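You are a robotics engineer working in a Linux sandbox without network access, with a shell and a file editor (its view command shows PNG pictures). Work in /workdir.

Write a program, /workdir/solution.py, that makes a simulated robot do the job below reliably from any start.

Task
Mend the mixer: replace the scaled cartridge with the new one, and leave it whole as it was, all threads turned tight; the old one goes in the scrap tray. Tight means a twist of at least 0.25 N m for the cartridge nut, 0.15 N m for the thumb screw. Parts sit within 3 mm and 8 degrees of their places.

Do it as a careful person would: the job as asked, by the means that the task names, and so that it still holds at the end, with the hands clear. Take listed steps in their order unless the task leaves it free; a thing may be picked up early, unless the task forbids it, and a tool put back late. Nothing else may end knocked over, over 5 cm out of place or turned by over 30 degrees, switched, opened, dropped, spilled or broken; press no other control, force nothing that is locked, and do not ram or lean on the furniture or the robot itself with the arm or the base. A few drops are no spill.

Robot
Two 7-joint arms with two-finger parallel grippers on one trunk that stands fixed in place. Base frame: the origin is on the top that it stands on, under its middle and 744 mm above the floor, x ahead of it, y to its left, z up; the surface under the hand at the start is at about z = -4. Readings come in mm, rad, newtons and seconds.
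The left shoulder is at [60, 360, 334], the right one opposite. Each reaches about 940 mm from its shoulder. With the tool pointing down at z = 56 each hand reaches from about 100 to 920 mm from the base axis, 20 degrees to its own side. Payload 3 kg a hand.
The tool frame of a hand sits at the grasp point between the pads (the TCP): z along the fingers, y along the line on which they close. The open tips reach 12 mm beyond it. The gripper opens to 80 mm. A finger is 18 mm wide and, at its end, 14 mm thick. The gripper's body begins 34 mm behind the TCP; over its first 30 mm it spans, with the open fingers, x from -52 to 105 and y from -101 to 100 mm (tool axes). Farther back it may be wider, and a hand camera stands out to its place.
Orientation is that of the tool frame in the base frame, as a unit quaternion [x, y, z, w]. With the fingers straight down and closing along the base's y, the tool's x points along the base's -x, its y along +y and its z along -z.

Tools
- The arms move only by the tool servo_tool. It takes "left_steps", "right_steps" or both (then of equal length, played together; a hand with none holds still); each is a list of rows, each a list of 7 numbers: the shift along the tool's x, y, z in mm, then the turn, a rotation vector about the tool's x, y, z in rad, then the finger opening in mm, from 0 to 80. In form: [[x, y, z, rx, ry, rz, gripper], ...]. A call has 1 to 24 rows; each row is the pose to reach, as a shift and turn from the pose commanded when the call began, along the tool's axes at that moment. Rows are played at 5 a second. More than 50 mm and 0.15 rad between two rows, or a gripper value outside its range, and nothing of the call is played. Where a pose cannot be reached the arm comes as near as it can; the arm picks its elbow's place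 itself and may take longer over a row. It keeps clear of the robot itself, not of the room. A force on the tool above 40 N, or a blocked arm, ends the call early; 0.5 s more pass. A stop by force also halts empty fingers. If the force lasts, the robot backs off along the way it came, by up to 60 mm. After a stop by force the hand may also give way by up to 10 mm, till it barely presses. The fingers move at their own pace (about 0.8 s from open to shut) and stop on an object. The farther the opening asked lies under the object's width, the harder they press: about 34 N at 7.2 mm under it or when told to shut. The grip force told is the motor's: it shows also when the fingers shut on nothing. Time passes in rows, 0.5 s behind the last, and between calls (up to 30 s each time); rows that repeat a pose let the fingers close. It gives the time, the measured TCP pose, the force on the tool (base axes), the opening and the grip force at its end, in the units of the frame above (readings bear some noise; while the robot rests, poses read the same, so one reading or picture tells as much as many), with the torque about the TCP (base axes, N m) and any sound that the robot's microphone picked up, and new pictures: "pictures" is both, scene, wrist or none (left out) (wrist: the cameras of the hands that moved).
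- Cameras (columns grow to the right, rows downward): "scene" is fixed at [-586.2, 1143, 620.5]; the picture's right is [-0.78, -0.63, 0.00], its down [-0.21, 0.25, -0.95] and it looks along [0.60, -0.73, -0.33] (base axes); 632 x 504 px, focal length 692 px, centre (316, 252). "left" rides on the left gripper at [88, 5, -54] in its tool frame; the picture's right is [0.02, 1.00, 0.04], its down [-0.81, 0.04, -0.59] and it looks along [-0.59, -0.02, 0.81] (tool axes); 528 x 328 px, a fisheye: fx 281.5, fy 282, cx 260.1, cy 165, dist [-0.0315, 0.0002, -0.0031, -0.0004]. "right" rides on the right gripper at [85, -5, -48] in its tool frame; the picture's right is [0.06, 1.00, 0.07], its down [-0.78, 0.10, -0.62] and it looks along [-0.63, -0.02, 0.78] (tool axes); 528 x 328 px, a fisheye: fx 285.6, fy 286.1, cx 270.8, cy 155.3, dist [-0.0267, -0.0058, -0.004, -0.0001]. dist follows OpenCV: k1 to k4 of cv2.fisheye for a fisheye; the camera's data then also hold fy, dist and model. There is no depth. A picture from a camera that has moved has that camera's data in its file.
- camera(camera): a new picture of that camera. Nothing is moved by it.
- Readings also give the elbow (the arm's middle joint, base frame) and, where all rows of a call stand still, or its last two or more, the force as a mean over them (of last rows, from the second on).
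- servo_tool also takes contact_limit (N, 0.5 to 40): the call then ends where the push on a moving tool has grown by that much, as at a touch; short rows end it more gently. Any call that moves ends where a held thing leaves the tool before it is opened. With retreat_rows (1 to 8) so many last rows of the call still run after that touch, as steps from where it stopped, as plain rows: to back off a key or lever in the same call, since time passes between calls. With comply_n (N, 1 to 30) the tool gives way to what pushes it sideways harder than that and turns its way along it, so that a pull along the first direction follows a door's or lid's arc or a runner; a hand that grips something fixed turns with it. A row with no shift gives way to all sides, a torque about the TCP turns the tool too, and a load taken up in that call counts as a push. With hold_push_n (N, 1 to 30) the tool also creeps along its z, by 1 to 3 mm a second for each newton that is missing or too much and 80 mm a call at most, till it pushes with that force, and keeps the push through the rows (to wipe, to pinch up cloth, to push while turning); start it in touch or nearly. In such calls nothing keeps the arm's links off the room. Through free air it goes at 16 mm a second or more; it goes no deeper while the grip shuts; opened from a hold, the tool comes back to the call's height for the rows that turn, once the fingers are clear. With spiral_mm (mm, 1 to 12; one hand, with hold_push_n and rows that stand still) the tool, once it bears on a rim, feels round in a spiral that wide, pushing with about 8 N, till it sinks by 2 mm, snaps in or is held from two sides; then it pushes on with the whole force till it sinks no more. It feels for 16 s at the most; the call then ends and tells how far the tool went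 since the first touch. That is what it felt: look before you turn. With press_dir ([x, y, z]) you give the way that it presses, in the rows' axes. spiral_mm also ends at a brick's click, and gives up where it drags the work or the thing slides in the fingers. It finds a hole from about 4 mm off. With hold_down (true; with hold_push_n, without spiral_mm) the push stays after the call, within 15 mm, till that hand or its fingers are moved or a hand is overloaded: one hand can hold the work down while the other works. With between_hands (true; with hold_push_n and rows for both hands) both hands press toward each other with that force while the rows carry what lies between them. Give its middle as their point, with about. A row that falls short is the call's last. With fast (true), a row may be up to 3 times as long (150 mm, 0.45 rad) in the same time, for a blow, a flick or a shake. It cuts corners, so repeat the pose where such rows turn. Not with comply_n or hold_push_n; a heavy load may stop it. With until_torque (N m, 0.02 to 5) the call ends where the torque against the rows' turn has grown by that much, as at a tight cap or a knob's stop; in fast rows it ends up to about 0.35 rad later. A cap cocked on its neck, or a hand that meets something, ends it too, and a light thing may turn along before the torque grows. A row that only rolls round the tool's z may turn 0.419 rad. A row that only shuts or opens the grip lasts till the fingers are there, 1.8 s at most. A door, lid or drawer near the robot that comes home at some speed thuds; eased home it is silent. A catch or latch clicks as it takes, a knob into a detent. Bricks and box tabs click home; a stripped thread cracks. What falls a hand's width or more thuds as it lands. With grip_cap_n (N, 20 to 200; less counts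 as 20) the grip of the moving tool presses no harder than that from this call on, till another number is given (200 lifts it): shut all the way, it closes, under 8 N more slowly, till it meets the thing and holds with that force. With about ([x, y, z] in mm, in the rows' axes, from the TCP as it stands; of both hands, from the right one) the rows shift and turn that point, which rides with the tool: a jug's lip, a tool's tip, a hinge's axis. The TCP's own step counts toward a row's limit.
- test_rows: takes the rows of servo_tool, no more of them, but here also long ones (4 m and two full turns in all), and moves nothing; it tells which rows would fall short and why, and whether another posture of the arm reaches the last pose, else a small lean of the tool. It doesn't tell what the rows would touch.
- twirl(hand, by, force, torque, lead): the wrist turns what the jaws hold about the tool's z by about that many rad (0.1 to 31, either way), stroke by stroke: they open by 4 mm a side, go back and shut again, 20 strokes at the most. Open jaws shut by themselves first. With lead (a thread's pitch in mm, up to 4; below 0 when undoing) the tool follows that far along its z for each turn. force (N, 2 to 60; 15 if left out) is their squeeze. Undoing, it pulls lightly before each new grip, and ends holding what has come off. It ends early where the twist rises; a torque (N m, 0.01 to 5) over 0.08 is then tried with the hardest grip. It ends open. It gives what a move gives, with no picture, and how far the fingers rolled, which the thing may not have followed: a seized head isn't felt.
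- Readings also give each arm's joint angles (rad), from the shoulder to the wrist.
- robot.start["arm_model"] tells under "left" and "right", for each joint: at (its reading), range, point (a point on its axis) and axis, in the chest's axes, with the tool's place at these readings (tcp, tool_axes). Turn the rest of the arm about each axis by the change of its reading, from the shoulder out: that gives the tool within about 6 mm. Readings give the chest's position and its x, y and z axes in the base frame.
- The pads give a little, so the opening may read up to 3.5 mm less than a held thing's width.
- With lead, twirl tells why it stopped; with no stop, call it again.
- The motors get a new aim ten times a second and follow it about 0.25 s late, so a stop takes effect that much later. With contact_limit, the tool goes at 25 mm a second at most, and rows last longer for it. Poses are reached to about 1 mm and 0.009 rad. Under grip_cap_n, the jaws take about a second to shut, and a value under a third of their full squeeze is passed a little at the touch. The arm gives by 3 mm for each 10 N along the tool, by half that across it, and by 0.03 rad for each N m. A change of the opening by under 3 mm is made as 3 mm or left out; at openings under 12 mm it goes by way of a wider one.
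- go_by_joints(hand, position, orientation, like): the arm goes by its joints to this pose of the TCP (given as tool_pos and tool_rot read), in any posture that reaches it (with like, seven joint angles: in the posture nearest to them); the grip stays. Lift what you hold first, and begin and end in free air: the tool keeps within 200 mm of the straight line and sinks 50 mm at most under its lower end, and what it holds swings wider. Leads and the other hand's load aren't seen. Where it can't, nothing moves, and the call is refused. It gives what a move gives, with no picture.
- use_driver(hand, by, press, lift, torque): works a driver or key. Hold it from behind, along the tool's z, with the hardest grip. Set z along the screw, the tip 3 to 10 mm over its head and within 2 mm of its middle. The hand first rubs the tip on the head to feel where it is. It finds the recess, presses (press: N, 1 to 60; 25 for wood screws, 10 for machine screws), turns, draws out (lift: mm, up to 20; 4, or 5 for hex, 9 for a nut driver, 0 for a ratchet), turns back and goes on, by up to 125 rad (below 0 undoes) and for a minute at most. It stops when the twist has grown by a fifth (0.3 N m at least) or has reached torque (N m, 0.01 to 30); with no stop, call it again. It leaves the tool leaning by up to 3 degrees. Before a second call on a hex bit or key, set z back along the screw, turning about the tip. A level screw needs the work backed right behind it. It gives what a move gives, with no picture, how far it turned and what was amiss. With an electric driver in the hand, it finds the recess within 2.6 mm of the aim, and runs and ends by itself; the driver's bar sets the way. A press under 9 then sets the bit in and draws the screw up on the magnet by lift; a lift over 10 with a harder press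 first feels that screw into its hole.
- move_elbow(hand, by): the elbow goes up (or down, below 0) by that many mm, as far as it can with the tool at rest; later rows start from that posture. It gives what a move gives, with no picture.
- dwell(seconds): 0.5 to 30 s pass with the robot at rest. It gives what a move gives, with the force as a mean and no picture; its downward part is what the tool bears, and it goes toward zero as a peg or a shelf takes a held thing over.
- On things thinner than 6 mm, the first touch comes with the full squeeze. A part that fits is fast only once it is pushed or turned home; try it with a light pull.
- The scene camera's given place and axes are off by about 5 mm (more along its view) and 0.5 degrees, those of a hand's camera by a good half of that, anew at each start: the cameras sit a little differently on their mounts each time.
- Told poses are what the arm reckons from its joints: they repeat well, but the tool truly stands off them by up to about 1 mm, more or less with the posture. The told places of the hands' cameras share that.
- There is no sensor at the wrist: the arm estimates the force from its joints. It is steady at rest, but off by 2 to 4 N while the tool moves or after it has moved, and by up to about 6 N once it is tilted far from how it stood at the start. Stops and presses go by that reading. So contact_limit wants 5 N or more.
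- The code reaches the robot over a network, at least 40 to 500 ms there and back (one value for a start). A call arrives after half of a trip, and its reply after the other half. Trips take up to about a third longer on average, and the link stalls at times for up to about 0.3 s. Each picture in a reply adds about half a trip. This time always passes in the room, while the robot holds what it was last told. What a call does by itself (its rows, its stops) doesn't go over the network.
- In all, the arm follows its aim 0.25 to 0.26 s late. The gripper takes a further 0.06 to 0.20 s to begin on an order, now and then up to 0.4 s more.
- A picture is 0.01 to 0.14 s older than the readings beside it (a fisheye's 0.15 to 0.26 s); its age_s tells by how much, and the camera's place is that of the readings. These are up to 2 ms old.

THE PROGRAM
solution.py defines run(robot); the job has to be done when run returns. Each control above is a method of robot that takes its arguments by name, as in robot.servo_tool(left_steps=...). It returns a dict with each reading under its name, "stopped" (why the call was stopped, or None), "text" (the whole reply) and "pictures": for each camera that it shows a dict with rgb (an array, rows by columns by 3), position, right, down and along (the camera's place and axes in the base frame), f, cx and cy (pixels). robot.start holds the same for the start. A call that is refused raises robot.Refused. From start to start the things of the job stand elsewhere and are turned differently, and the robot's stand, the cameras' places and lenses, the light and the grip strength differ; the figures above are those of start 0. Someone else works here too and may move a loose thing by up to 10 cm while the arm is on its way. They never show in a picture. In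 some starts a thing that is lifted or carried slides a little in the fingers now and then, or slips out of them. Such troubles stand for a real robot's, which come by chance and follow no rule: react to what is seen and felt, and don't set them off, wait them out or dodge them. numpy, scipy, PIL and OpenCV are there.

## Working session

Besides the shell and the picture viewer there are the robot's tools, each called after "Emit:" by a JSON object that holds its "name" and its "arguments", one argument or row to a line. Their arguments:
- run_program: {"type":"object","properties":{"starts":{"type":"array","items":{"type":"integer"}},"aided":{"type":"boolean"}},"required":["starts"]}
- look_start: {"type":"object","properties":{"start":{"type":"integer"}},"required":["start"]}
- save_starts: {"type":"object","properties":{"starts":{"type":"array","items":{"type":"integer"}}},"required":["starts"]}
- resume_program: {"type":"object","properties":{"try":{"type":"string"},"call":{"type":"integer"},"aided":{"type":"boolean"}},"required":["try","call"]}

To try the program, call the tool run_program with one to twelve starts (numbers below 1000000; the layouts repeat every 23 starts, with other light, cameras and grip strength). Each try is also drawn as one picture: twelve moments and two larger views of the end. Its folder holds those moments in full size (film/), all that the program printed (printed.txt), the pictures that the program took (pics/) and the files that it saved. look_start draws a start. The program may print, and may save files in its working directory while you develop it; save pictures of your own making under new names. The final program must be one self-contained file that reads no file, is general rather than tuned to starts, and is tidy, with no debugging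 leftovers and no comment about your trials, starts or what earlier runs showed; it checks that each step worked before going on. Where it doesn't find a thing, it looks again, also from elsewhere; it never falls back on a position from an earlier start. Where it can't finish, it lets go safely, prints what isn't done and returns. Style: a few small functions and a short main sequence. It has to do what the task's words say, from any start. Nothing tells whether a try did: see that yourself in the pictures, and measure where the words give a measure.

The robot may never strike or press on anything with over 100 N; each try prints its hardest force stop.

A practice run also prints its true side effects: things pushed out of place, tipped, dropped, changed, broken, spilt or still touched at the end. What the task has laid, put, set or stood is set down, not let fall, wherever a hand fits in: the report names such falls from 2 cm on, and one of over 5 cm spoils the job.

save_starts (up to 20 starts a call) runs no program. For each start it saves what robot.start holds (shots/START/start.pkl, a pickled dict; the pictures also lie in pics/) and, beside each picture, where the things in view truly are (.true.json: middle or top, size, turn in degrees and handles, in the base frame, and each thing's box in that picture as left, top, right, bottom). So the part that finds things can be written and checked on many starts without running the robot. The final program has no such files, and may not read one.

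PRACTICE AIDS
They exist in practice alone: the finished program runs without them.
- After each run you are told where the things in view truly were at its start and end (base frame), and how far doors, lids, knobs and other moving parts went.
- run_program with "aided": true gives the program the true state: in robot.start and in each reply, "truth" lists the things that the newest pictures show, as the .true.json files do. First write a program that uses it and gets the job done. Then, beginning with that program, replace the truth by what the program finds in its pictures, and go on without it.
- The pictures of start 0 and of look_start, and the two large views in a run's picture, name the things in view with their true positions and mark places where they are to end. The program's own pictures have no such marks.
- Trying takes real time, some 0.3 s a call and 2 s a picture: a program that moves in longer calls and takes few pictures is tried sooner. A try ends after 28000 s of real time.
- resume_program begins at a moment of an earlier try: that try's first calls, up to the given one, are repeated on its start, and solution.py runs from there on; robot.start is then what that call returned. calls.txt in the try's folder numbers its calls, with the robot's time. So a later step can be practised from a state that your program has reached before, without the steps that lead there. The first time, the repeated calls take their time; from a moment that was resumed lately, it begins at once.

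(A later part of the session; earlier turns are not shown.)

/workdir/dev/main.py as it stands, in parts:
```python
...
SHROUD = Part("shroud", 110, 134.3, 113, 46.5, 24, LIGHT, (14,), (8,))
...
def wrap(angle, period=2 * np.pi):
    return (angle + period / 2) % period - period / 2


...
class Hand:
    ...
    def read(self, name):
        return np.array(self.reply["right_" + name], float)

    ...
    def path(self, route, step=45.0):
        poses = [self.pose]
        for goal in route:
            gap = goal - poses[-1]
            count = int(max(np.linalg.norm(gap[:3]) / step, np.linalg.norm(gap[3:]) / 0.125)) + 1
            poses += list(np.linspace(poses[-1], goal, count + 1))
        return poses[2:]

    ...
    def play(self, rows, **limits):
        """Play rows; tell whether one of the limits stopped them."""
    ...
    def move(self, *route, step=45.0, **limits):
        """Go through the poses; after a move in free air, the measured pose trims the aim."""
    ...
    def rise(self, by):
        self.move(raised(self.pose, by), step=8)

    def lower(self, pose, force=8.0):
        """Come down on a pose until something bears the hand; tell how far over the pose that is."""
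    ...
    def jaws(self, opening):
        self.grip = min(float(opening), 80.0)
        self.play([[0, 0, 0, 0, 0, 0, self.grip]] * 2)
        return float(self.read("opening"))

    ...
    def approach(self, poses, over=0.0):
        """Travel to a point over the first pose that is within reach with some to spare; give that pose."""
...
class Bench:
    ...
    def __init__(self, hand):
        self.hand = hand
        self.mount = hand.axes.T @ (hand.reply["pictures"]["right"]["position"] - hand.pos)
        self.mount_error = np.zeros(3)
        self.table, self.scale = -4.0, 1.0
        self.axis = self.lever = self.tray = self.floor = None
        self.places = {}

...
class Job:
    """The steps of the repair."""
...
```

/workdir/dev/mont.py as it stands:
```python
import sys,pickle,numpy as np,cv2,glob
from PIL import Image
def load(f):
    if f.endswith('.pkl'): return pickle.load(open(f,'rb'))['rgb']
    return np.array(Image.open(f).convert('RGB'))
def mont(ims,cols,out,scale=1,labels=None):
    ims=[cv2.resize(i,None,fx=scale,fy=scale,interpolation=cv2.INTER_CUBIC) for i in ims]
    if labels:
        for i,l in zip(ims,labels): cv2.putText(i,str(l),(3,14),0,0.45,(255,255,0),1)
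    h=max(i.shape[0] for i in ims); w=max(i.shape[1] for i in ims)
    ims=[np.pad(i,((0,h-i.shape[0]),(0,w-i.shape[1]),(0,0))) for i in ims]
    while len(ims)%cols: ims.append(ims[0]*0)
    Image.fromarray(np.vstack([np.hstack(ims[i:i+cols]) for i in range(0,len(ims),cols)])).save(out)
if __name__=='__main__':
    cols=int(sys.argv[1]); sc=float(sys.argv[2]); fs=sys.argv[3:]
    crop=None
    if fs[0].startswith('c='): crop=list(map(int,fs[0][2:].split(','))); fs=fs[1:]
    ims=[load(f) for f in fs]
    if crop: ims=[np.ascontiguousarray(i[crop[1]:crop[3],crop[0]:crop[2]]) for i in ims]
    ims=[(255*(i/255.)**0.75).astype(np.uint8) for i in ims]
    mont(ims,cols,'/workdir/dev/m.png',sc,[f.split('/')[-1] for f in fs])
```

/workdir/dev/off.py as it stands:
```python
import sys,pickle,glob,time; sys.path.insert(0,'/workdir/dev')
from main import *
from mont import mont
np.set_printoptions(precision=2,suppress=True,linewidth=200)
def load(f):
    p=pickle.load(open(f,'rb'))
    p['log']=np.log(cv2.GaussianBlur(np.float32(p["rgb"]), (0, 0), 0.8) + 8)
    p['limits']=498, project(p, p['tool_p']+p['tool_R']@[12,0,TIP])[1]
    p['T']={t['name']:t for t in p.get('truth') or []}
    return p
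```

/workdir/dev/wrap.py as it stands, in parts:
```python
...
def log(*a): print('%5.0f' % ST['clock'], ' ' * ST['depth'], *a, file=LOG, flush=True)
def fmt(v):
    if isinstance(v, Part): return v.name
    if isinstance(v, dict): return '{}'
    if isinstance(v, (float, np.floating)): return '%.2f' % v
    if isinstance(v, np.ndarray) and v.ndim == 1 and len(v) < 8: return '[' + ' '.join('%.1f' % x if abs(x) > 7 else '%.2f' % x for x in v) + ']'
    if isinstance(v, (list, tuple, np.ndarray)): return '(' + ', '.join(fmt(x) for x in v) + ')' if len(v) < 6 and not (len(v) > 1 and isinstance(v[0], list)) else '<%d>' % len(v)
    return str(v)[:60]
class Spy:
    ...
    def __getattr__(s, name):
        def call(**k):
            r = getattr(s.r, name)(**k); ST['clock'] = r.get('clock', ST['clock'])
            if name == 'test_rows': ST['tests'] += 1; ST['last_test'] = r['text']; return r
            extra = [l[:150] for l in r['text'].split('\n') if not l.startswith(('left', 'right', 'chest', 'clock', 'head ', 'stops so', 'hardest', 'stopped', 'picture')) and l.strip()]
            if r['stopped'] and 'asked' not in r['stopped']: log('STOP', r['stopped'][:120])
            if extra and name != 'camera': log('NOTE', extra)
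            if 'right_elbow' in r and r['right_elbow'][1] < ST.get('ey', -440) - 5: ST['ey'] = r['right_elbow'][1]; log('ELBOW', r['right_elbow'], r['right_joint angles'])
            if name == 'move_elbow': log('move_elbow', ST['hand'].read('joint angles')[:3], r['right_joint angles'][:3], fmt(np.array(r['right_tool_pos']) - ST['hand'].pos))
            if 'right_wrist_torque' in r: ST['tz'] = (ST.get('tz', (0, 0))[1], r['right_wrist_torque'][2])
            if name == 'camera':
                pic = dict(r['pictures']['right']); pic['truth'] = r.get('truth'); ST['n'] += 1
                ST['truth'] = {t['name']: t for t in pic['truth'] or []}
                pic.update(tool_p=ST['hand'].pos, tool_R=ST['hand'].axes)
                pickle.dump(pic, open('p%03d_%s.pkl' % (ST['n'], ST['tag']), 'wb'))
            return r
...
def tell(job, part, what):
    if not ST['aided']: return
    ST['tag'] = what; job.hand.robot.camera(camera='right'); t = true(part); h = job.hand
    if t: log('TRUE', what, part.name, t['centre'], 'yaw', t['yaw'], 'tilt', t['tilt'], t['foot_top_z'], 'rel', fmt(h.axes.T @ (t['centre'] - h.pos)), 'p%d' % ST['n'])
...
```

```bash
cd /workdir; ls runs/021_start139/*.pkl runs/021_start122/*.pkl | tr '\n' ' '; python3 dev/mont.py 3 1 runs/021_start139/p009* runs/021_start139/p01[01]* runs/021_start122/p009* runs/021_start122/p010* runs/021_start28/p001* runs/021_start28/p0{22,26,29,32}*; grep -v move_elbow runs/021_start139/log.txt | sed -n '20,40p' | cut -c1-200; grep move_elbow runs/021_start28/log.txt | head -20
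```

```text
runs/021_start122/p001_.pkl runs/021_start122/p002_.pkl runs/021_start122/p003_.pkl runs/021_start122/p004_screw.pkl runs/021_start122/p005_screw.pkl runs/021_start122/p006_done.pkl runs/021_start122/p007_held.pkl runs/021_start122/p008_lost.pkl runs/021_start122/p009_lost.pkl runs/021_start122/p010_lost.pkl runs/021_start122/p011_lost.pkl runs/021_start139/p001_.pkl runs/021_start139/p002_.pkl runs/021_start139/p003_.pkl runs/021_start139/p004_screw.pkl runs/021_start139/p005_screw.pkl runs/021_start139/p006_done.pkl runs/021_start139/p007_held.pkl runs/021_start139/p008_done.pkl runs/021_start139/p009_held.pkl runs/021_start139/p010_done.pkl runs/021_start139/p011_lost.pkl runs/021_start139/p012_lost.pkl runs/021_start139/p013_lost.pkl runs/021_start139/p014_lost.pkl    93   bar_angle -> 3.03 
  131  MEASURED [164.2 115.9] table -5.4 scale 0.948 lever -96.5 mount [1.83 -1.99 0.99] tray [171.0 -109.0]
  131  unscrew thumb screw
  221  TRUE done thumb screw [164.0, 116.0, 144.0] yaw -171.0 tilt 0 [132.0, 156.0] rel [-0.14 0.69 15.6] p6
  221  take_off handle
  234   grasp -> [164.2 115.9 136.0 2.68 0.00] 
  234   TRUE held handle [132.0, 120.0, 131.0] yaw -97.0 tilt 4 [118.0, 143.0] rel [-31.3 11.1 4.69] p7
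  249   lower -> -1.50 
  253  TRUE done handle [320.0, 52.0, 4.0] yaw -96.0 tilt 0 [-6.0, 13.0] rel [-31.0 10.8 52.5] p8
  253  take_off shroud
  267   grasp -> [164.2 115.9 113.7 2.10 0.00] 
  267   TRUE held shroud [164.0, 116.0, 110.0] yaw -97.0 tilt 0 [98.0, 121.0] rel [-0.04 0.08 3.40] p9
  270   NOTE ['heard: pop']
  282   lower -> -0.04 
  286  TRUE done shroud [337.0, -48.0, 56.0] yaw -45.0 tilt 1 [44.0, 68.0] rel [0.15 -8.0 3.40] p10
  286  take_off limiter ring
  299     TROUBLE in shut_on the fingers did not find the part [164.2 115.9 122.4 2.10 0.00] open 46.8
  299  FAILED Trouble('the fingers did not find the part')  every row is in reach
  311  TRUE tap shroud [171.0, 119.0, 124.0] -95.0 30 [99.0, 149.0]
  318  TRUE tap shroud [171.0, 119.0, 124.0] -95.0 30 [99.0, 149.0]
  326  TRUE tap shroud [171.0, 119.0, 124.0] -95.0 30 [99.0, 149.0]
   24     move_elbow [0.74  0.183 0.363] [0.74, 0.183, 0.363] [0.00 0.00 -0.10]
   47     move_elbow [ 0.763 -0.012  0.497] [0.763, -0.012, 0.497] [0.00 0.00 0.00]
   61     move_elbow [0.829 0.143 0.592] [0.829, 0.143, 0.592] [0.00 0.00 0.00]
   71    move_elbow [ 0.778 -0.037  0.475] [0.778, -0.037, 0.475] [0.00 0.00 0.00]
   99    move_elbow [0.641 0.253 0.771] [0.641, 0.253, 0.771] [0.00 0.00 0.00]
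  177     move_elbow [0.724 0.225 0.689] [0.723, 0.225, 0.691] [0.30 0.00 0.00]
  190    move_elbow [0.639 0.143 0.782] [0.639, 0.143, 0.78] [0.10 0.10 -0.10]
  202     move_elbow [0.513 0.38  0.408] [0.513, 0.382, 0.408] [0.10 0.10 -0.20]
  215    move_elbow [0.583 0.22  0.834] [0.583, 0.218, 0.834] [0.20 -0.40 -0.50]
  228     move_elbow [0.48  0.195 0.307] [0.48, 0.195, 0.307] [0.00 0.10 -0.10]
  242    move_elbow [0.51  0.211 0.911] [0.511, 0.213, 0.909] [0.00 0.10 -0.20]
  255    move_elbow [0.23  0.557 0.552] [0.365, 0.518, 0.426] [-0.30 -0.50 -0.40]
  317     move_elbow [0.717 0.353 0.677] [0.902, 0.311, 0.497] [0.30 0.10 0.00]
  328    move_elbow [0.878 0.157 0.538] [0.878, 0.157, 0.538] [-0.10 0.00 -0.20]
  353     move_elbow [ 0.415 -0.428  0.567] [0.684, -0.379, 0.325] [0.10 -0.10 -0.10]
  366    move_elbow [0.838 0.105 0.581] [0.838, 0.105, 0.581] [-0.10 0.00 -0.10]
  380      move_elbow [ 0.766 -0.353  0.721] [0.96, -0.314, 0.469] [0.00 0.00 -0.10]
  396     move_elbow [ 2.855 -1.066 -1.871] [2.855, -1.066, -1.871] [0.00 0.00 0.00]
  409      move_elbow [ 1.796  0.716 -0.796] [1.445, 0.565, -0.391] [-0.10 -0.10 0.30]
  421    move_elbow [ 1.426  0.565 -0.372] [1.204, 0.536, -0.131] [0.00 0.20 0.10]
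```

View /workdir/dev/m.png

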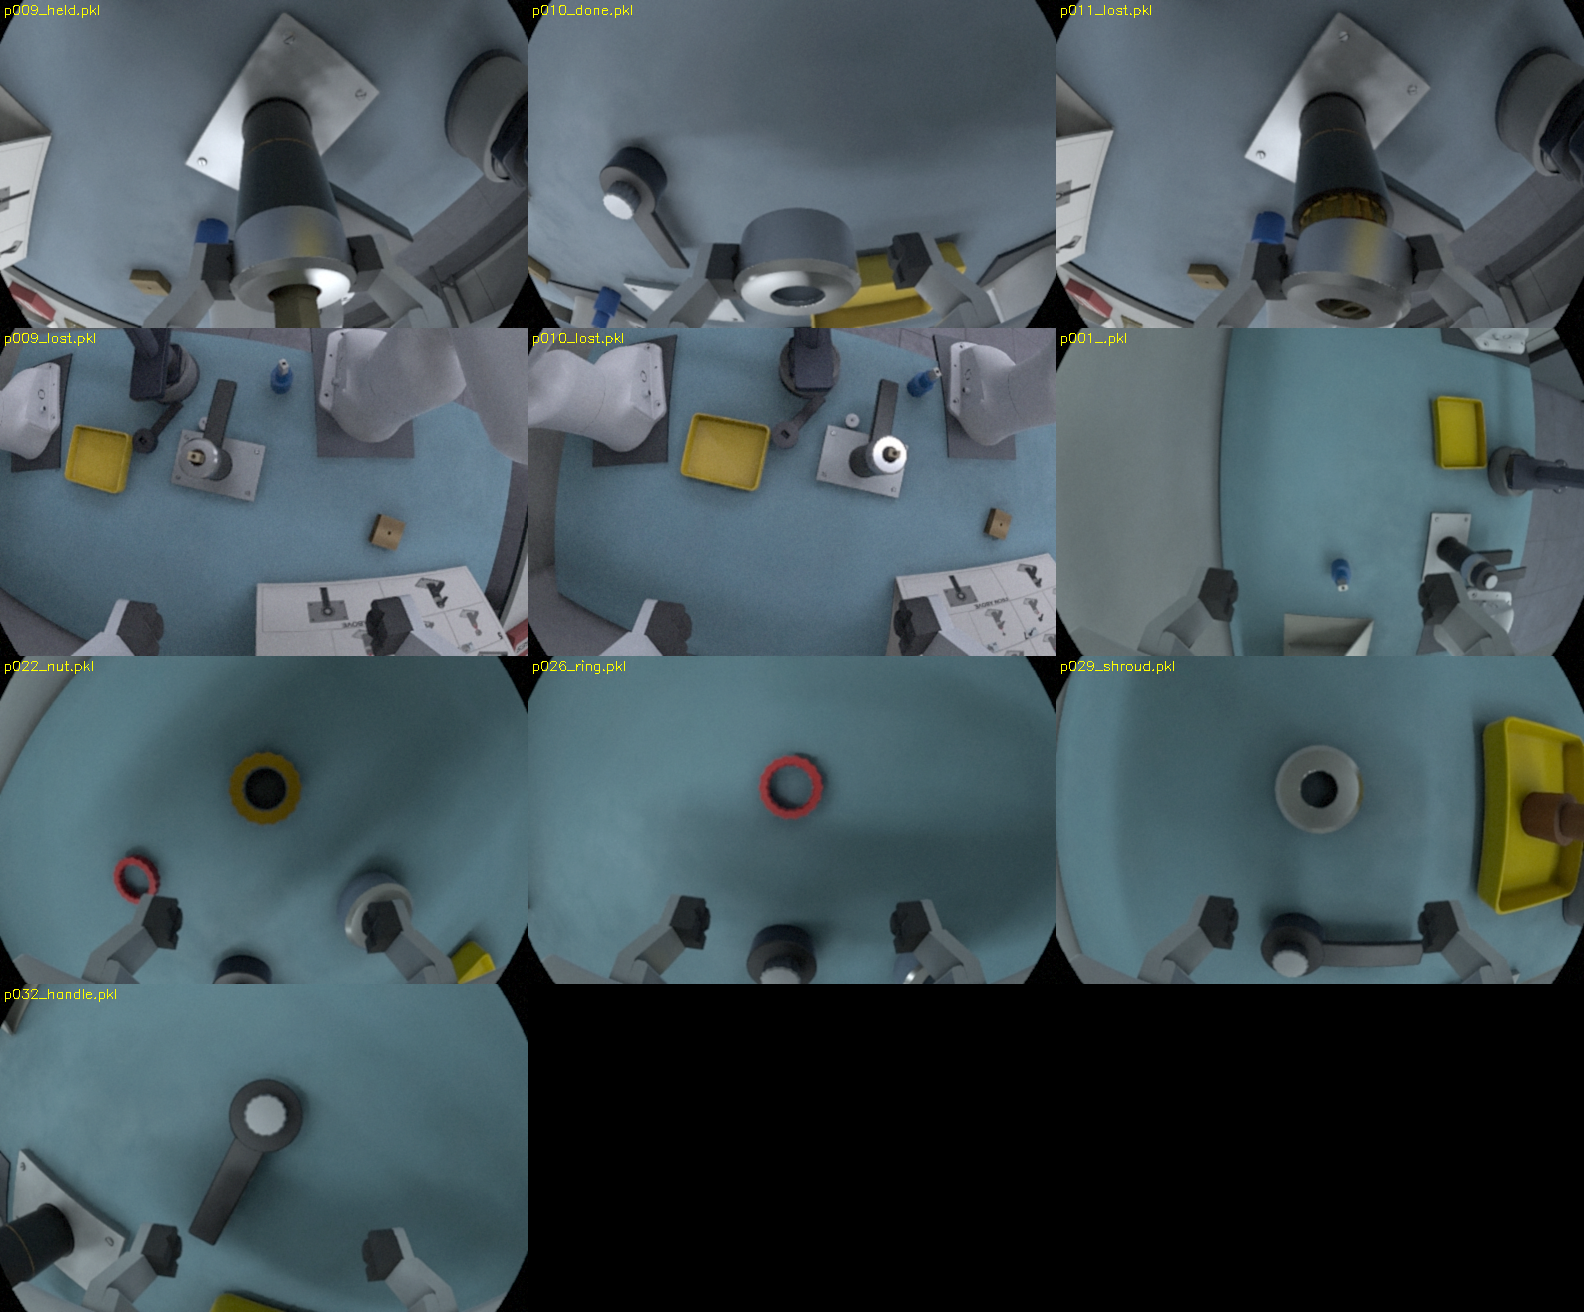

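```bash
cd /workdir; python3 - <<'E'
import sys; sys.path.insert(0,'dev')
from off import *
d=pickle.load(open('shots/0/start.pkl','rb'))
print(d['arm_model']['right'])
print([j['range'] for j in d['arm_model']['left']['joints']] if 'joints' in d['arm_model']['left'] else '')
for s in (28,74,115,125):
  print(s)
  for f in sorted(glob.glob(f'runs/021_start{s}/p*.pkl')):
    p=load(f); R=p['tool_R']
    if R[2,2]>-0.95: print(f.split('/')[-1],p['tool_p'],'yaw %.2f'%np.arctan2(-R[0,1],R[1,1]))
E
grep -h "ELBOW" runs/021*/log.txt; grep -h move_elbow runs/021*/log.txt | awk '{print}' | grep -E "\[ ?[2-9]\.|\-[1-9]\.[0-9]+\] \[" | head -20; grep -v move_elbow runs/021_start125/log.txt | tail -22 | cut -c1-200
```

```text
{'at': [0.6257, 0.11502, 0.09355, 1.68738, -0.01047, 1.33971, 0.7203], 'range': [[-2.86234, 2.86234], [-1.72788, 1.72788], [-2.86234, 2.86234], [0.10472, 3.03687], [-2.86234, 2.86234], [-0.57596, 3.12414], [-3.64774, 2.07694]], 'point': [[60.0, -360.0, 0.0], [60.0, -360.0, 0.0], [89.4, -338.8, 313.9], [151.0, -284.7, 304.5], [446.6, -26.2, 296.9], [446.6, -26.2, 296.9], [512.7, 32.0, 189.9]], 'axis': [[0.0, 0.0, 1.0], [-0.5856, 0.8106, 0.0], [0.0931, 0.0672, 0.9934], [-0.6582, 0.7527, 0.0107], [0.7312, 0.6426, -0.229], [-0.6601, 0.7512, 0.0006], [-0.0005, 0.0004, -1.0]], 'slides': [False, False, False, False, False, False, False], 'tcp': [512.6, 32.0, 89.9], 'tool_axes': [[-1.0, -0.0007, 0.0005], [-0.0007, 1.0, 0.0004], [-0.0005, 0.0004, -1.0]]}

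28
p001_.pkl [393.8  55.4 383.4] yaw 1.57
p002_.pkl [255.8 -24.2 383.5] yaw -0.00
p003_.pkl [255.1 175.7 382.9] yaw -0.00
p004_screw.pkl [181.6 131.1 219.3] yaw -0.80
p005_screw.pkl [183.  127.7 226.2] yaw -0.80
p016_scaled.pkl [183.9 -42.  313.3] yaw 0.40
p019_new.pkl [352.3 151.9 140.8] yaw -1.89
p022_nut.pkl [371.3 -34.6  70.1] yaw 2.40
p026_ring.pkl [372.6  29.6  60.3] yaw -3.09
p029_shroud.pkl [299.9 -16.9  76.1] yaw 1.60
p032_handle.pkl [272.3   6.3  83.1] yaw -2.68
74
p001_.pkl [394.1  50.2 381.6] yaw 1.57
p002_.pkl [250.6 -24.2 381. ] yaw 0.00
p003_.pkl [249.4 175.9 381. ] yaw 0.00
p004_screw.pkl [181.2 138.6 217.2] yaw -0.80
p005_screw.pkl [183.3 133.8 224.7] yaw -0.80
p016_scaled.pkl [177.7 -41.7 310.5] yaw 0.40
p019_new.pkl [353.8 159.6 258.5] yaw -1.88
p022_nut.pkl [374.8 -42.1  68.5] yaw 2.40
p026_ring.pkl [378.4  27.5  58.2] yaw -3.09
p029_shroud.pkl [300.5 -25.8  73.8] yaw 1.60
p032_lost.pkl [250.2 176.4 380.7] yaw -0.00
p033_lost.pkl [250.3 -24.4 380.8] yaw 0.00
p034_lost.pkl [394.2  50.  381.3] yaw 1.57
115
p001_.pkl [394.5  50.2 383.6] yaw 1.57
p002_.pkl [250.5 -24.5 382.6] yaw 0.00
p003_.pkl [250.4 174.7 383.7] yaw 0.00
p004_screw.pkl [177.8 129.8 217.7] yaw -0.80
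p005_screw.pkl [178.8 136.4 212.4] yaw -0.81
p016_scaled.pkl [200.4 -45.3 313.2] yaw 0.40
p019_new.pkl [ 63.8  81.1 132.4] yaw -0.40
p020_new.pkl [ 74.2  79.5 132.2] yaw -0.40
p021_lost.pkl [ 74.2  79.5 132.2] yaw -0.40
p022_lost.pkl [250.  175.8 382.9] yaw 0.00
p023_lost.pkl [249.7 -24.1 382.9] yaw -0.00
p024_lost.pkl [394.8  50.4 383.2] yaw 1.57
125
p001_.pkl [405.4  55.3 380.8] yaw 1.57
p002_.pkl [254.7 -35.1 381.1] yaw 0.00
p003_.pkl [255.7 164.7 380.6] yaw 0.00
p004_screw.pkl [238.5  10.8 215.8] yaw 0.40
p005_screw.pkl [243.8  13.4 222.4] yaw 0.41
p011_lost.pkl [255.3 165.  380.3] yaw 0.00
p012_lost.pkl [255.  -35.4 380.2] yaw 0.00
p013_lost.pkl [405.2  55.2 380.7] yaw 1.57
  370    ELBOW [-83.0, -451.9, 612.8] [0.834, -0.747, 0.564, 2.936, 0.473, 0.925, 1.173]
  302   move_elbow [0.845 0.222 0.49 ] [0.843, 0.229, 0.487] [3.00 2.00 -0.60]
  396     move_elbow [ 2.855 -1.066 -1.871] [2.855, -1.066, -1.871] [0.00 0.00 0.00]
   50     TRUE [191.0, -2.0, 158.0] yaw -139.0 tilt 0 err [-0.15 -1.92]
   61    lower -> 32.40 
   63   touch -> 171.80 
   63   find thumb screw, [190.8 -3.92], 171.80
   70    round_match -> (0.67, [191.4 -3.60]) p5
   70     -> ([190.5 -3.85], {}) 
   70     TRUE [191.0, -2.0, 158.0] yaw -139.0 tilt 0 err [-0.47 -1.85]
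   70   bar_angle -> 3.12 
  100  MEASURED [190.7 -1.90] table -3.9 scale 1.044 lever -91.0 mount [-0.83 1.71 -0.45] tray [225.0 -232.0]
  100  unscrew thumb screw
  172  TRUE done thumb screw [190.0, -2.0, 161.0] yaw -168.0 tilt 0 [147.0, 174.0] rel [-0.52 0.51 15.1] p6
  172  take_off handle
  183   grasp -> [190.7 -1.90 150.6 2.77 0.00] 
  183   TRUE held handle [155.0, -2.0, 146.0] yaw -91.0 tilt 4 [132.0, 160.0] rel [-33.6 12.7 5.02] p7
  196   lower -> -1.19 
  199  TRUE done handle [333.0, -140.0, 6.0] yaw -90.0 tilt 0 [-4.0, 17.0] rel [-32.9 12.3 52.9] p8
  199  take_off shroud
  209     NOTE ['heard: pop']
  209   grasp -> [190.7 -1.90 126.1 2.10 0.00] 
  209   TRUE held shroud [190.0, -2.0, 123.0] yaw -91.0 tilt 0 [110.0, 135.0] rel [0.18 0.10 3.30] p9
  213    TROUBLE in approach no way to reach it [190.7 -1.90 191.1 2.10 0.00] open 48.2
  213  FAILED Trouble('no way to reach it')  right hand would fall short: row 15, 16, 17, 18, 19, 20, 21 (row 15: the arm would meet the other arm; short by 77.0 mm and 0.0 rad; no clear posture reachgrep: warning: stray \ before -
```

```bash
cd /workdir; awk '$2>262 && $2<290' runs/021_start139/calls.txt; cat dev/dbg.py | head -60; sed -n 1,200p dev/arm.py | grep -n "def "
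```

```text
146 264.4 s servo_tool
147 266.7 s servo_tool
148 267.1 s camera
149 270.1 s servo_tool
150 271.4 s move_elbow
151 271.8 s test_rows
152 274.9 s servo_tool
153 276.7 s servo_tool
154 281.9 s servo_tool
155 283.7 s servo_tool
156 286.0 s servo_tool
157 286.5 s camera
158 287.1 s test_rows
import pickle
LOG = open('log.txt', 'w')
def log(*a): print(*a, file=LOG, flush=True)
def say(h, t=''):
    log('%6.1f' % h.reply['clock'], t, 'p', h.pos, 'err', np.round(h.pos - h.aim, 1), 'yaw %.1f' % np.degrees(h.yaw), 'F', h.read('ft_force'), 'Tz', h.read('wrist_torque')[2], 'open', h.read('opening'), h.read('finger_force'), [l for l in h.reply['text'].split('\n') if not l.startswith(('left','right','chest','clock','head','stops so'))])
NS=[0]
def tr(h, only=(), tag=''):
    r = h.robot.camera(camera='right'); pic = r['pictures']['right']
    pic.update(tool_p=h.pos, tool_R=h.axes, truth=r.get('truth'), opening=h.read('opening'))
    NS[0]+=1; pickle.dump(pic, open('p%03d_%s.pkl' % (NS[0], tag), 'wb'))
    for t in pic['truth'] or []:
        if any(o in t['name'] for o in only): log('       ', tag, t['name'], t.get('centre'), 'yaw', t['yaw'], 'tilt', t.get('tilt'), t.get('foot_top_z'), 'rel', np.round(h.axes.T@(np.array(t.get('centre',t.get('top')))-h.pos),1))
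    return {t['name']: t for t in pic['truth'] or []}
def fk(robot, side, q):
    m = robot.start['arm_model'][side]
    p, R = np.array(m['tcp'], float), np.array(m['tool_axes'], float).T
    for k in range(6, -1, -1):
        ax = np.array(m['axis'][k]); T = Rot.from_rotvec(ax / np.linalg.norm(ax) * (q[k] - m['at'][k])).as_matrix()
        p, R = m['point'][k] + T @ (p - m['point'][k]), T @ R
    return p + robot.start['chest position'], R
def park_left(robot, az, q0):
    n = int(np.ceil(abs(az + q0) / 1.2))
    qs = [[q0 + (-az - q0) * k / n, -0.55, 0, 2.15, 0, 1.54, -0.5] for k in range(0, n + 1)] + [[-az, 0.25, 0, 1.1, 0, 1.79, -0.5]]
    for q in qs:
        p, R = fk(robot, 'left', q)
        r = robot.go_by_joints(hand='left', position=p.tolist(), orientation=Rot.from_matrix(R).as_quat().tolist(), like=q)
        log('left', r['left_tool_pos'], r['left_joint angles'], r['stopped'])
    return r
20:def wrap(angle, period=2 * np.pi):
24:def turn(vector):
28:def tool_axes(yaw, lean=0.0):
33:    def __init__(self, robot):
38:    def read(self, name):
42:    def pos(self):
46:    def axes(self):
49:    def resync(self):
56:    def row(self, pos, axes):
60:    def play(self, rows, **options):
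76:    def move(self, pos, yaw=None, lean=0.0, grip=None, step=48.0, free=True, **options):
94:    def roll(self, yaw, pace=0.41, **options):
105:    def jaws(self, opening):
110:    def first_blocked(self, poses):
115:    def roll_range(self, pos, middle=2.1):
```

```bash
cd /workdir; cat > dev/x1.py <<'E'

def _run(robot):
    job = Job(robot); h = job.hand; h.grip = 0
    def st(t): log(t, fmt(h.pos), h.read('ft_force'), h.read('opening'), h.read('finger_force')); tell(job, SHROUD, t)
    st('start')
    h.jaws(60); st('open60')
    h.jaws(80); st('open80')
    h.rise(20); st('up')
    h.rise(-24); st('press')
    h.rise(-3); st('press')
    h.rise(27); st('up')
    h.rise(-20); h.jaws(0); st('shut')
    h.jaws(60); h.rise(20); st('up')
E
sed -i 's/self.mount = hand.axes.T @ (hand.reply\["pictures"\]\["right"\]\["position"\] - hand.pos)/self.mount = hand.axes.T @ (hand.robot.camera(camera="right")["pictures"]["right"]["position"] - hand.pos)/' dev/main.py
python3 - <<'E'
w=open('/workdir/dev/wrap.py').read()
w=w.replace("if name == 'camera':","if name == 'camera' and 'hand' in ST:")
open('/workdir/dev/wrap.py','w').write(w)
E
cat dev/main.py dev/wrap.py dev/x1.py > solution.py
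```

```text
(no output)
```

Emit:
{"name": "resume_program", "arguments": {
  "try": "021_start139",
  "call": 154,
  "aided": true
}}

```text
start 139: the program ran to its end; ended at 305 s after 20 calls; force stops 0; side effects: mt dome is still touched; picture: runs/022_start139/film.png
truly, at the start (base frame, mm): new cartridge middle [163.0, 251.0, 35.0], turned 145.0 degrees; mixer handle middle [133.0, 119.0, 131.0], turned -97.0 degrees; tap shroud middle [164.0, 116.0, 110.0], turned -97.0 degrees; thumb screw middle [164.0, 116.0, 141.0], turned -140.0 degrees; scrap top [177.0, -104.0, -2.0], turned -95.0 degrees; leaflet middle [494.0, 370.0, 118.0], turned -109.0 degrees; screw rest middle [204.0, 420.0, 4.0], turned -144.0 degrees
truly, at the end (base frame, mm): new cartridge middle [163.0, 251.0, 35.0], turned 145.0 degrees; limiter ring middle [164.0, 116.0, 113.0], turned -97.0 degrees; mixer handle middle [320.0, 52.0, 4.0], turned -96.0 degrees; cartridge nut middle [164.0, 116.0, 100.0], turned -97.0 degrees; tap shroud middle [337.0, -48.0, 26.0], turned -45.0 degrees; thumb screw middle [351.0, 49.0, 12.0], turned -170.0 degrees; scaled cartridge middle [164.0, 116.0, 96.0], turned -97.0 degrees; scrap top [177.0, -104.0, -2.0], turned -95.0 degrees; scrap tray middle [177.0, -104.0, 9.0], turned -95.0 degrees
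```

```bash
cd /workdir; cat runs/022_start139/log.txt | cut -c1-200
```

```text
    0  start [335.4 -56.0 9.6] [-0.5  1.4  2.2] 43.4 47.3
    0  TRUE start shroud [336.0, -56.0, 6.0] yaw -45.0 tilt 0 [-6.0, 17.0] rel [0.59 -0.09 3.60] p1
  285  open60 [335.4 -56.0 9.5] [0.1 1.7 0.3] 60.2 0.1
  285  TRUE open60 shroud [337.0, -48.0, 6.0] yaw -45.0 tilt 1 [-6.0, 18.0] rel [0.43 -8.1 3.52] p2
  287  open80 [335.4 -56.0 9.5] [0.2 1.5 0.1] 80.0 0.0
  287  TRUE open80 shroud [338.0, -38.0, 6.0] yaw -45.0 tilt 1 [-6.0, 18.0] rel [-0.01 -18.2 3.50] p3
  290  up [335.8 -56.1 28.6] [-0.2 -0.1 -0.3] 80.0 0.1
  290  TRUE up shroud [339.0, -38.0, 26.0] yaw -45.0 tilt 1 [14.0, 37.0] rel [0.57 -18.4 2.64] p4
  292  press [335.6 -54.9 9.0] [-3.9 -0.8 10.3] 80.0 0.1
  292  TRUE press shroud [338.0, -37.0, 6.0] yaw -45.0 tilt 1 [-6.0, 18.0] rel [-0.16 -18.0 3.22] p5
  294  press [335.9 -54.4 8.7] [-3.8 -0.9 15.1] 80.0 0.1
  294  TRUE press shroud [339.0, -37.0, 7.0] yaw -45.0 tilt 3 [-6.0, 19.0] rel [0.64 -17.6 2.09] p6
  296  up [336.2 -56.0 29.3] [ 0.   0.8 -1.3] 80.0 0.1
  296  TRUE up shroud [339.0, -38.0, 26.0] yaw -45.0 tilt 1 [14.0, 37.0] rel [0.19 -18.2 3.34] p7
  300  shut [335.6 -56.0 9.6] [0.5 1.  0.4] 43.8 47.8
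  300  TRUE shut shroud [336.0, -56.0, 6.0] yaw -45.0 tilt 1 [-6.0, 18.0] rel [0.40 -0.06 3.60] p8
  304  up [335.6 -56.0 29.4] [-0.7  0.5 -0.6] 59.8 0.1
  304  TRUE up shroud [337.0, -48.0, 26.0] yaw -45.0 tilt 1 [14.0, 38.0] rel [0.24 -8.1 3.40] p9
  304  END
```

```bash
cd /workdir; cat > dev/x1.py <<'E'

def _run(robot):
    job = Job(robot); h = job.hand
    def st(t): log(t, fmt(h.pos), h.read('ft_force'), h.read('opening'), h.read('finger_force')); tell(job, SHROUD, t)
    def shut(cap):
        h.grip = 0; h.play([[0]*7]*2, grip_cap_n=cap)
    shut(20); st('shut20')
    for k in range(5): h.rise(3); log(fmt(h.pos), h.read('ft_force'))
    h.rise(50); st('up')
    p = np.array([335.4, -56, 9.6, 3.0, 0]); h.approach([p], 50); h.lower(p)
    z = h.pose[2]
    for cap in (20, 28, 35, 200):
      for yaw in (3.0, 2.93, 2.86, 2.79, 2.72):
        h.move([335.4, -56, z, yaw, 0], step=8); shut(cap); o, f = h.read('opening'), h.read('finger_force'); h.rise(-4); h.rise(4); h.jaws(60); log(cap, yaw, o, f); tell(job, SHROUD, 'o')
E
cat dev/main.py dev/wrap.py dev/x1.py > solution.py; python3 dev/mont.py 2 2 c=100,150,430,328 runs/022_start139/p00{1,4}*
```

```text
(no output)
```

Emit:
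{"name": "resume_program", "arguments": {
  "try": "021_start139",
  "call": 146,
  "aided": true
}}

```text
start 139: the program ran to its end; ended at 451 s after 135 calls; force stops 0; side effects: none; picture: runs/023_start139/film.png
truly, at the start (base frame, mm): new cartridge middle [163.0, 251.0, 35.0], turned 145.0 degrees; mixer handle middle [133.0, 119.0, 131.0], turned -97.0 degrees; tap shroud middle [164.0, 116.0, 110.0], turned -97.0 degrees; thumb screw middle [164.0, 116.0, 141.0], turned -140.0 degrees; scrap top [177.0, -104.0, -2.0], turned -95.0 degrees; leaflet middle [494.0, 370.0, 118.0], turned -109.0 degrees; screw rest middle [204.0, 420.0, 4.0], turned -144.0 degrees
truly, at the end (base frame, mm): new cartridge middle [163.0, 251.0, 35.0], turned 145.0 degrees; limiter ring middle [164.0, 116.0, 113.0], turned -97.0 degrees; mixer handle middle [320.0, 52.0, 4.0], turned -96.0 degrees; cartridge nut middle [164.0, 116.0, 100.0], turned -97.0 degrees; tap shroud middle [335.0, -56.0, 6.0], turned -45.0 degrees; thumb screw middle [351.0, 49.0, 12.0], turned -170.0 degrees; scaled cartridge middle [164.0, 116.0, 96.0], turned -97.0 degrees; scrap top [177.0, -104.0, -2.0], turned -95.0 degrees; scrap tray middle [177.0, -104.0, 9.0], turned -95.0 degrees
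```

```bash
cd /workdir; cat runs/023_start139/log.txt | cut -c1-200
```

```text
  268  shut20 [164.3 116.1 113.6] [0.2 1.5 1.3] 43.6 18.8
  268  TRUE shut20 shroud [164.0, 116.0, 110.0] yaw -97.0 tilt 0 [98.0, 121.0] rel [-0.06 0.31 3.60] p1
  270  [164.3 116.1 113.6] [ 1.   4.3 -6.4]
  271  NOTE ['heard: pop']
  271  [164.1 115.9 119.4] [-0.5  0.3 -0.8]
  272  [164.3 115.8 122.9] [-0.2  0.5 -0.4]
  273  [164.1 115.7 125.3] [ 0.   0.8 -0.7]
  274  [163.9 115.7 128.5] [-0.4  0.1 -1.2]
  277  up [164.3 115.6 178.4] [ 1.   0.9 -1.1] 43.6 18.9
  277  TRUE up shroud [164.0, 115.0, 175.0] yaw -97.0 tilt 0 [163.0, 186.0] rel [0.37 0.56 3.40] p2
  279   move_elbow [0.929 0.072 0.424] [0.929, 0.072, 0.424] [0.10 0.10 -0.10]
  290  lower -> -0.10 
  296  20 3.0 43.8 19.3
  296  TRUE o shroud [336.0, -56.0, 6.0] yaw -45.0 tilt 0 [-6.0, 17.0] rel [0.10 -0.01 3.20] p3
  304  20 2.93 43.6 19.2
  304  TRUE o shroud [336.0, -56.0, 6.0] yaw -45.0 tilt 0 [-6.0, 17.0] rel [0.65 0.17 3.00] p4
  312  20 2.86 44.0 19.2
  312  TRUE o shroud [336.0, -55.0, 6.0] yaw -45.0 tilt 0 [-6.0, 17.0] rel [0.14 -0.25 2.90] p5
  320  20 2.79 44.0 18.4
  320  TRUE o shroud [335.0, -56.0, 6.0] yaw -45.0 tilt 0 [-6.0, 17.0] rel [-0.12 0.25 3.60] p6
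  328  20 2.72 44.2 19.0
  328  TRUE o shroud [336.0, -56.0, 6.0] yaw -45.0 tilt 0 [-6.0, 17.0] rel [0.24 -0.22 3.50] p7
  337  28 3.0 43.8 28.2
  337  TRUE o shroud [336.0, -55.0, 6.0] yaw -45.0 tilt 0 [-6.0, 17.0] rel [-0.05 -0.30 3.50] p8
  345  28 2.93 43.6 28.6
  345  TRUE o shroud [336.0, -56.0, 6.0] yaw -45.0 tilt 0 [-6.0, 17.0] rel [0.72 0.04 3.40] p9
  353  28 2.86 44.0 28.8
  353  TRUE o shroud [336.0, -56.0, 6.0] yaw -45.0 tilt 0 [-6.0, 17.0] rel [0.53 0.04 3.10] p10
  361  28 2.79 44.2 28.8
  361  TRUE o shroud [336.0, -56.0, 6.0] yaw -45.0 tilt 0 [-6.0, 17.0] rel [0.61 0.51 3.10] p11
  369  28 2.72 44.4 28.6
  369  TRUE o shroud [336.0, -56.0, 6.0] yaw -45.0 tilt 0 [-6.0, 17.0] rel [-0.13 -0.06 3.00] p12
  378  35 3.0 43.6 28.5
  378  TRUE o shroud [335.0, -56.0, 6.0] yaw -45.0 tilt 0 [-6.0, 17.0] rel [-0.20 0.12 3.60] p13
  386  35 2.93 43.2 28.3
  386  TRUE o shroud [336.0, -55.0, 6.0] yaw -45.0 tilt 0 [-6.0, 17.0] rel [-0.14 -0.59 3.60] p14
  394  35 2.86 43.8 28.9
  394  TRUE o shroud [335.0, -56.0, 6.0] yaw -45.0 tilt 0 [-6.0, 17.0] rel [-0.24 0.27 3.70] p15
  402  35 2.79 44.0 28.9
  402  TRUE o shroud [335.0, -56.0, 6.0] yaw -45.0 tilt 0 [-6.0, 17.0] rel [-0.71 0.14 3.70] p16
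  410  35 2.72 44.0 28.7
  410  TRUE o shroud [335.0, -55.0, 6.0] yaw -45.0 tilt 0 [-6.0, 17.0] rel [-0.77 -0.22 3.50] p17
  419  200 3.0 43.6 48.5
  419  TRUE o shroud [335.0, -56.0, 6.0] yaw -45.0 tilt 0 [-6.0, 17.0] rel [-0.67 0.39 3.60] p18
  426  200 2.93 43.2 47.7
  426  TRUE o shroud [335.0, -56.0, 6.0] yaw -45.0 tilt 0 [-6.0, 17.0] rel [-0.31 0.06 3.50] p19
  434  200 2.86 43.6 47.6
  434  TRUE o shroud [335.0, -56.0, 6.0] yaw -45.0 tilt 0 [-6.0, 17.0] rel [-0.94 0.05 3.60] p20
  442  200 2.79 43.8 47.5
  442  TRUE o shroud [335.0, -55.0, 6.0] yaw -45.0 tilt 0 [-6.0, 17.0] rel [-0.34 -0.31 3.60] p21
  450  200 2.72 43.8 47.5
  450  TRUE o shroud [335.0, -56.0, 6.0] yaw -45.0 tilt 0 [-6.0, 17.0] rel [-0.65 0.29 3.60] p22
  450  END
```

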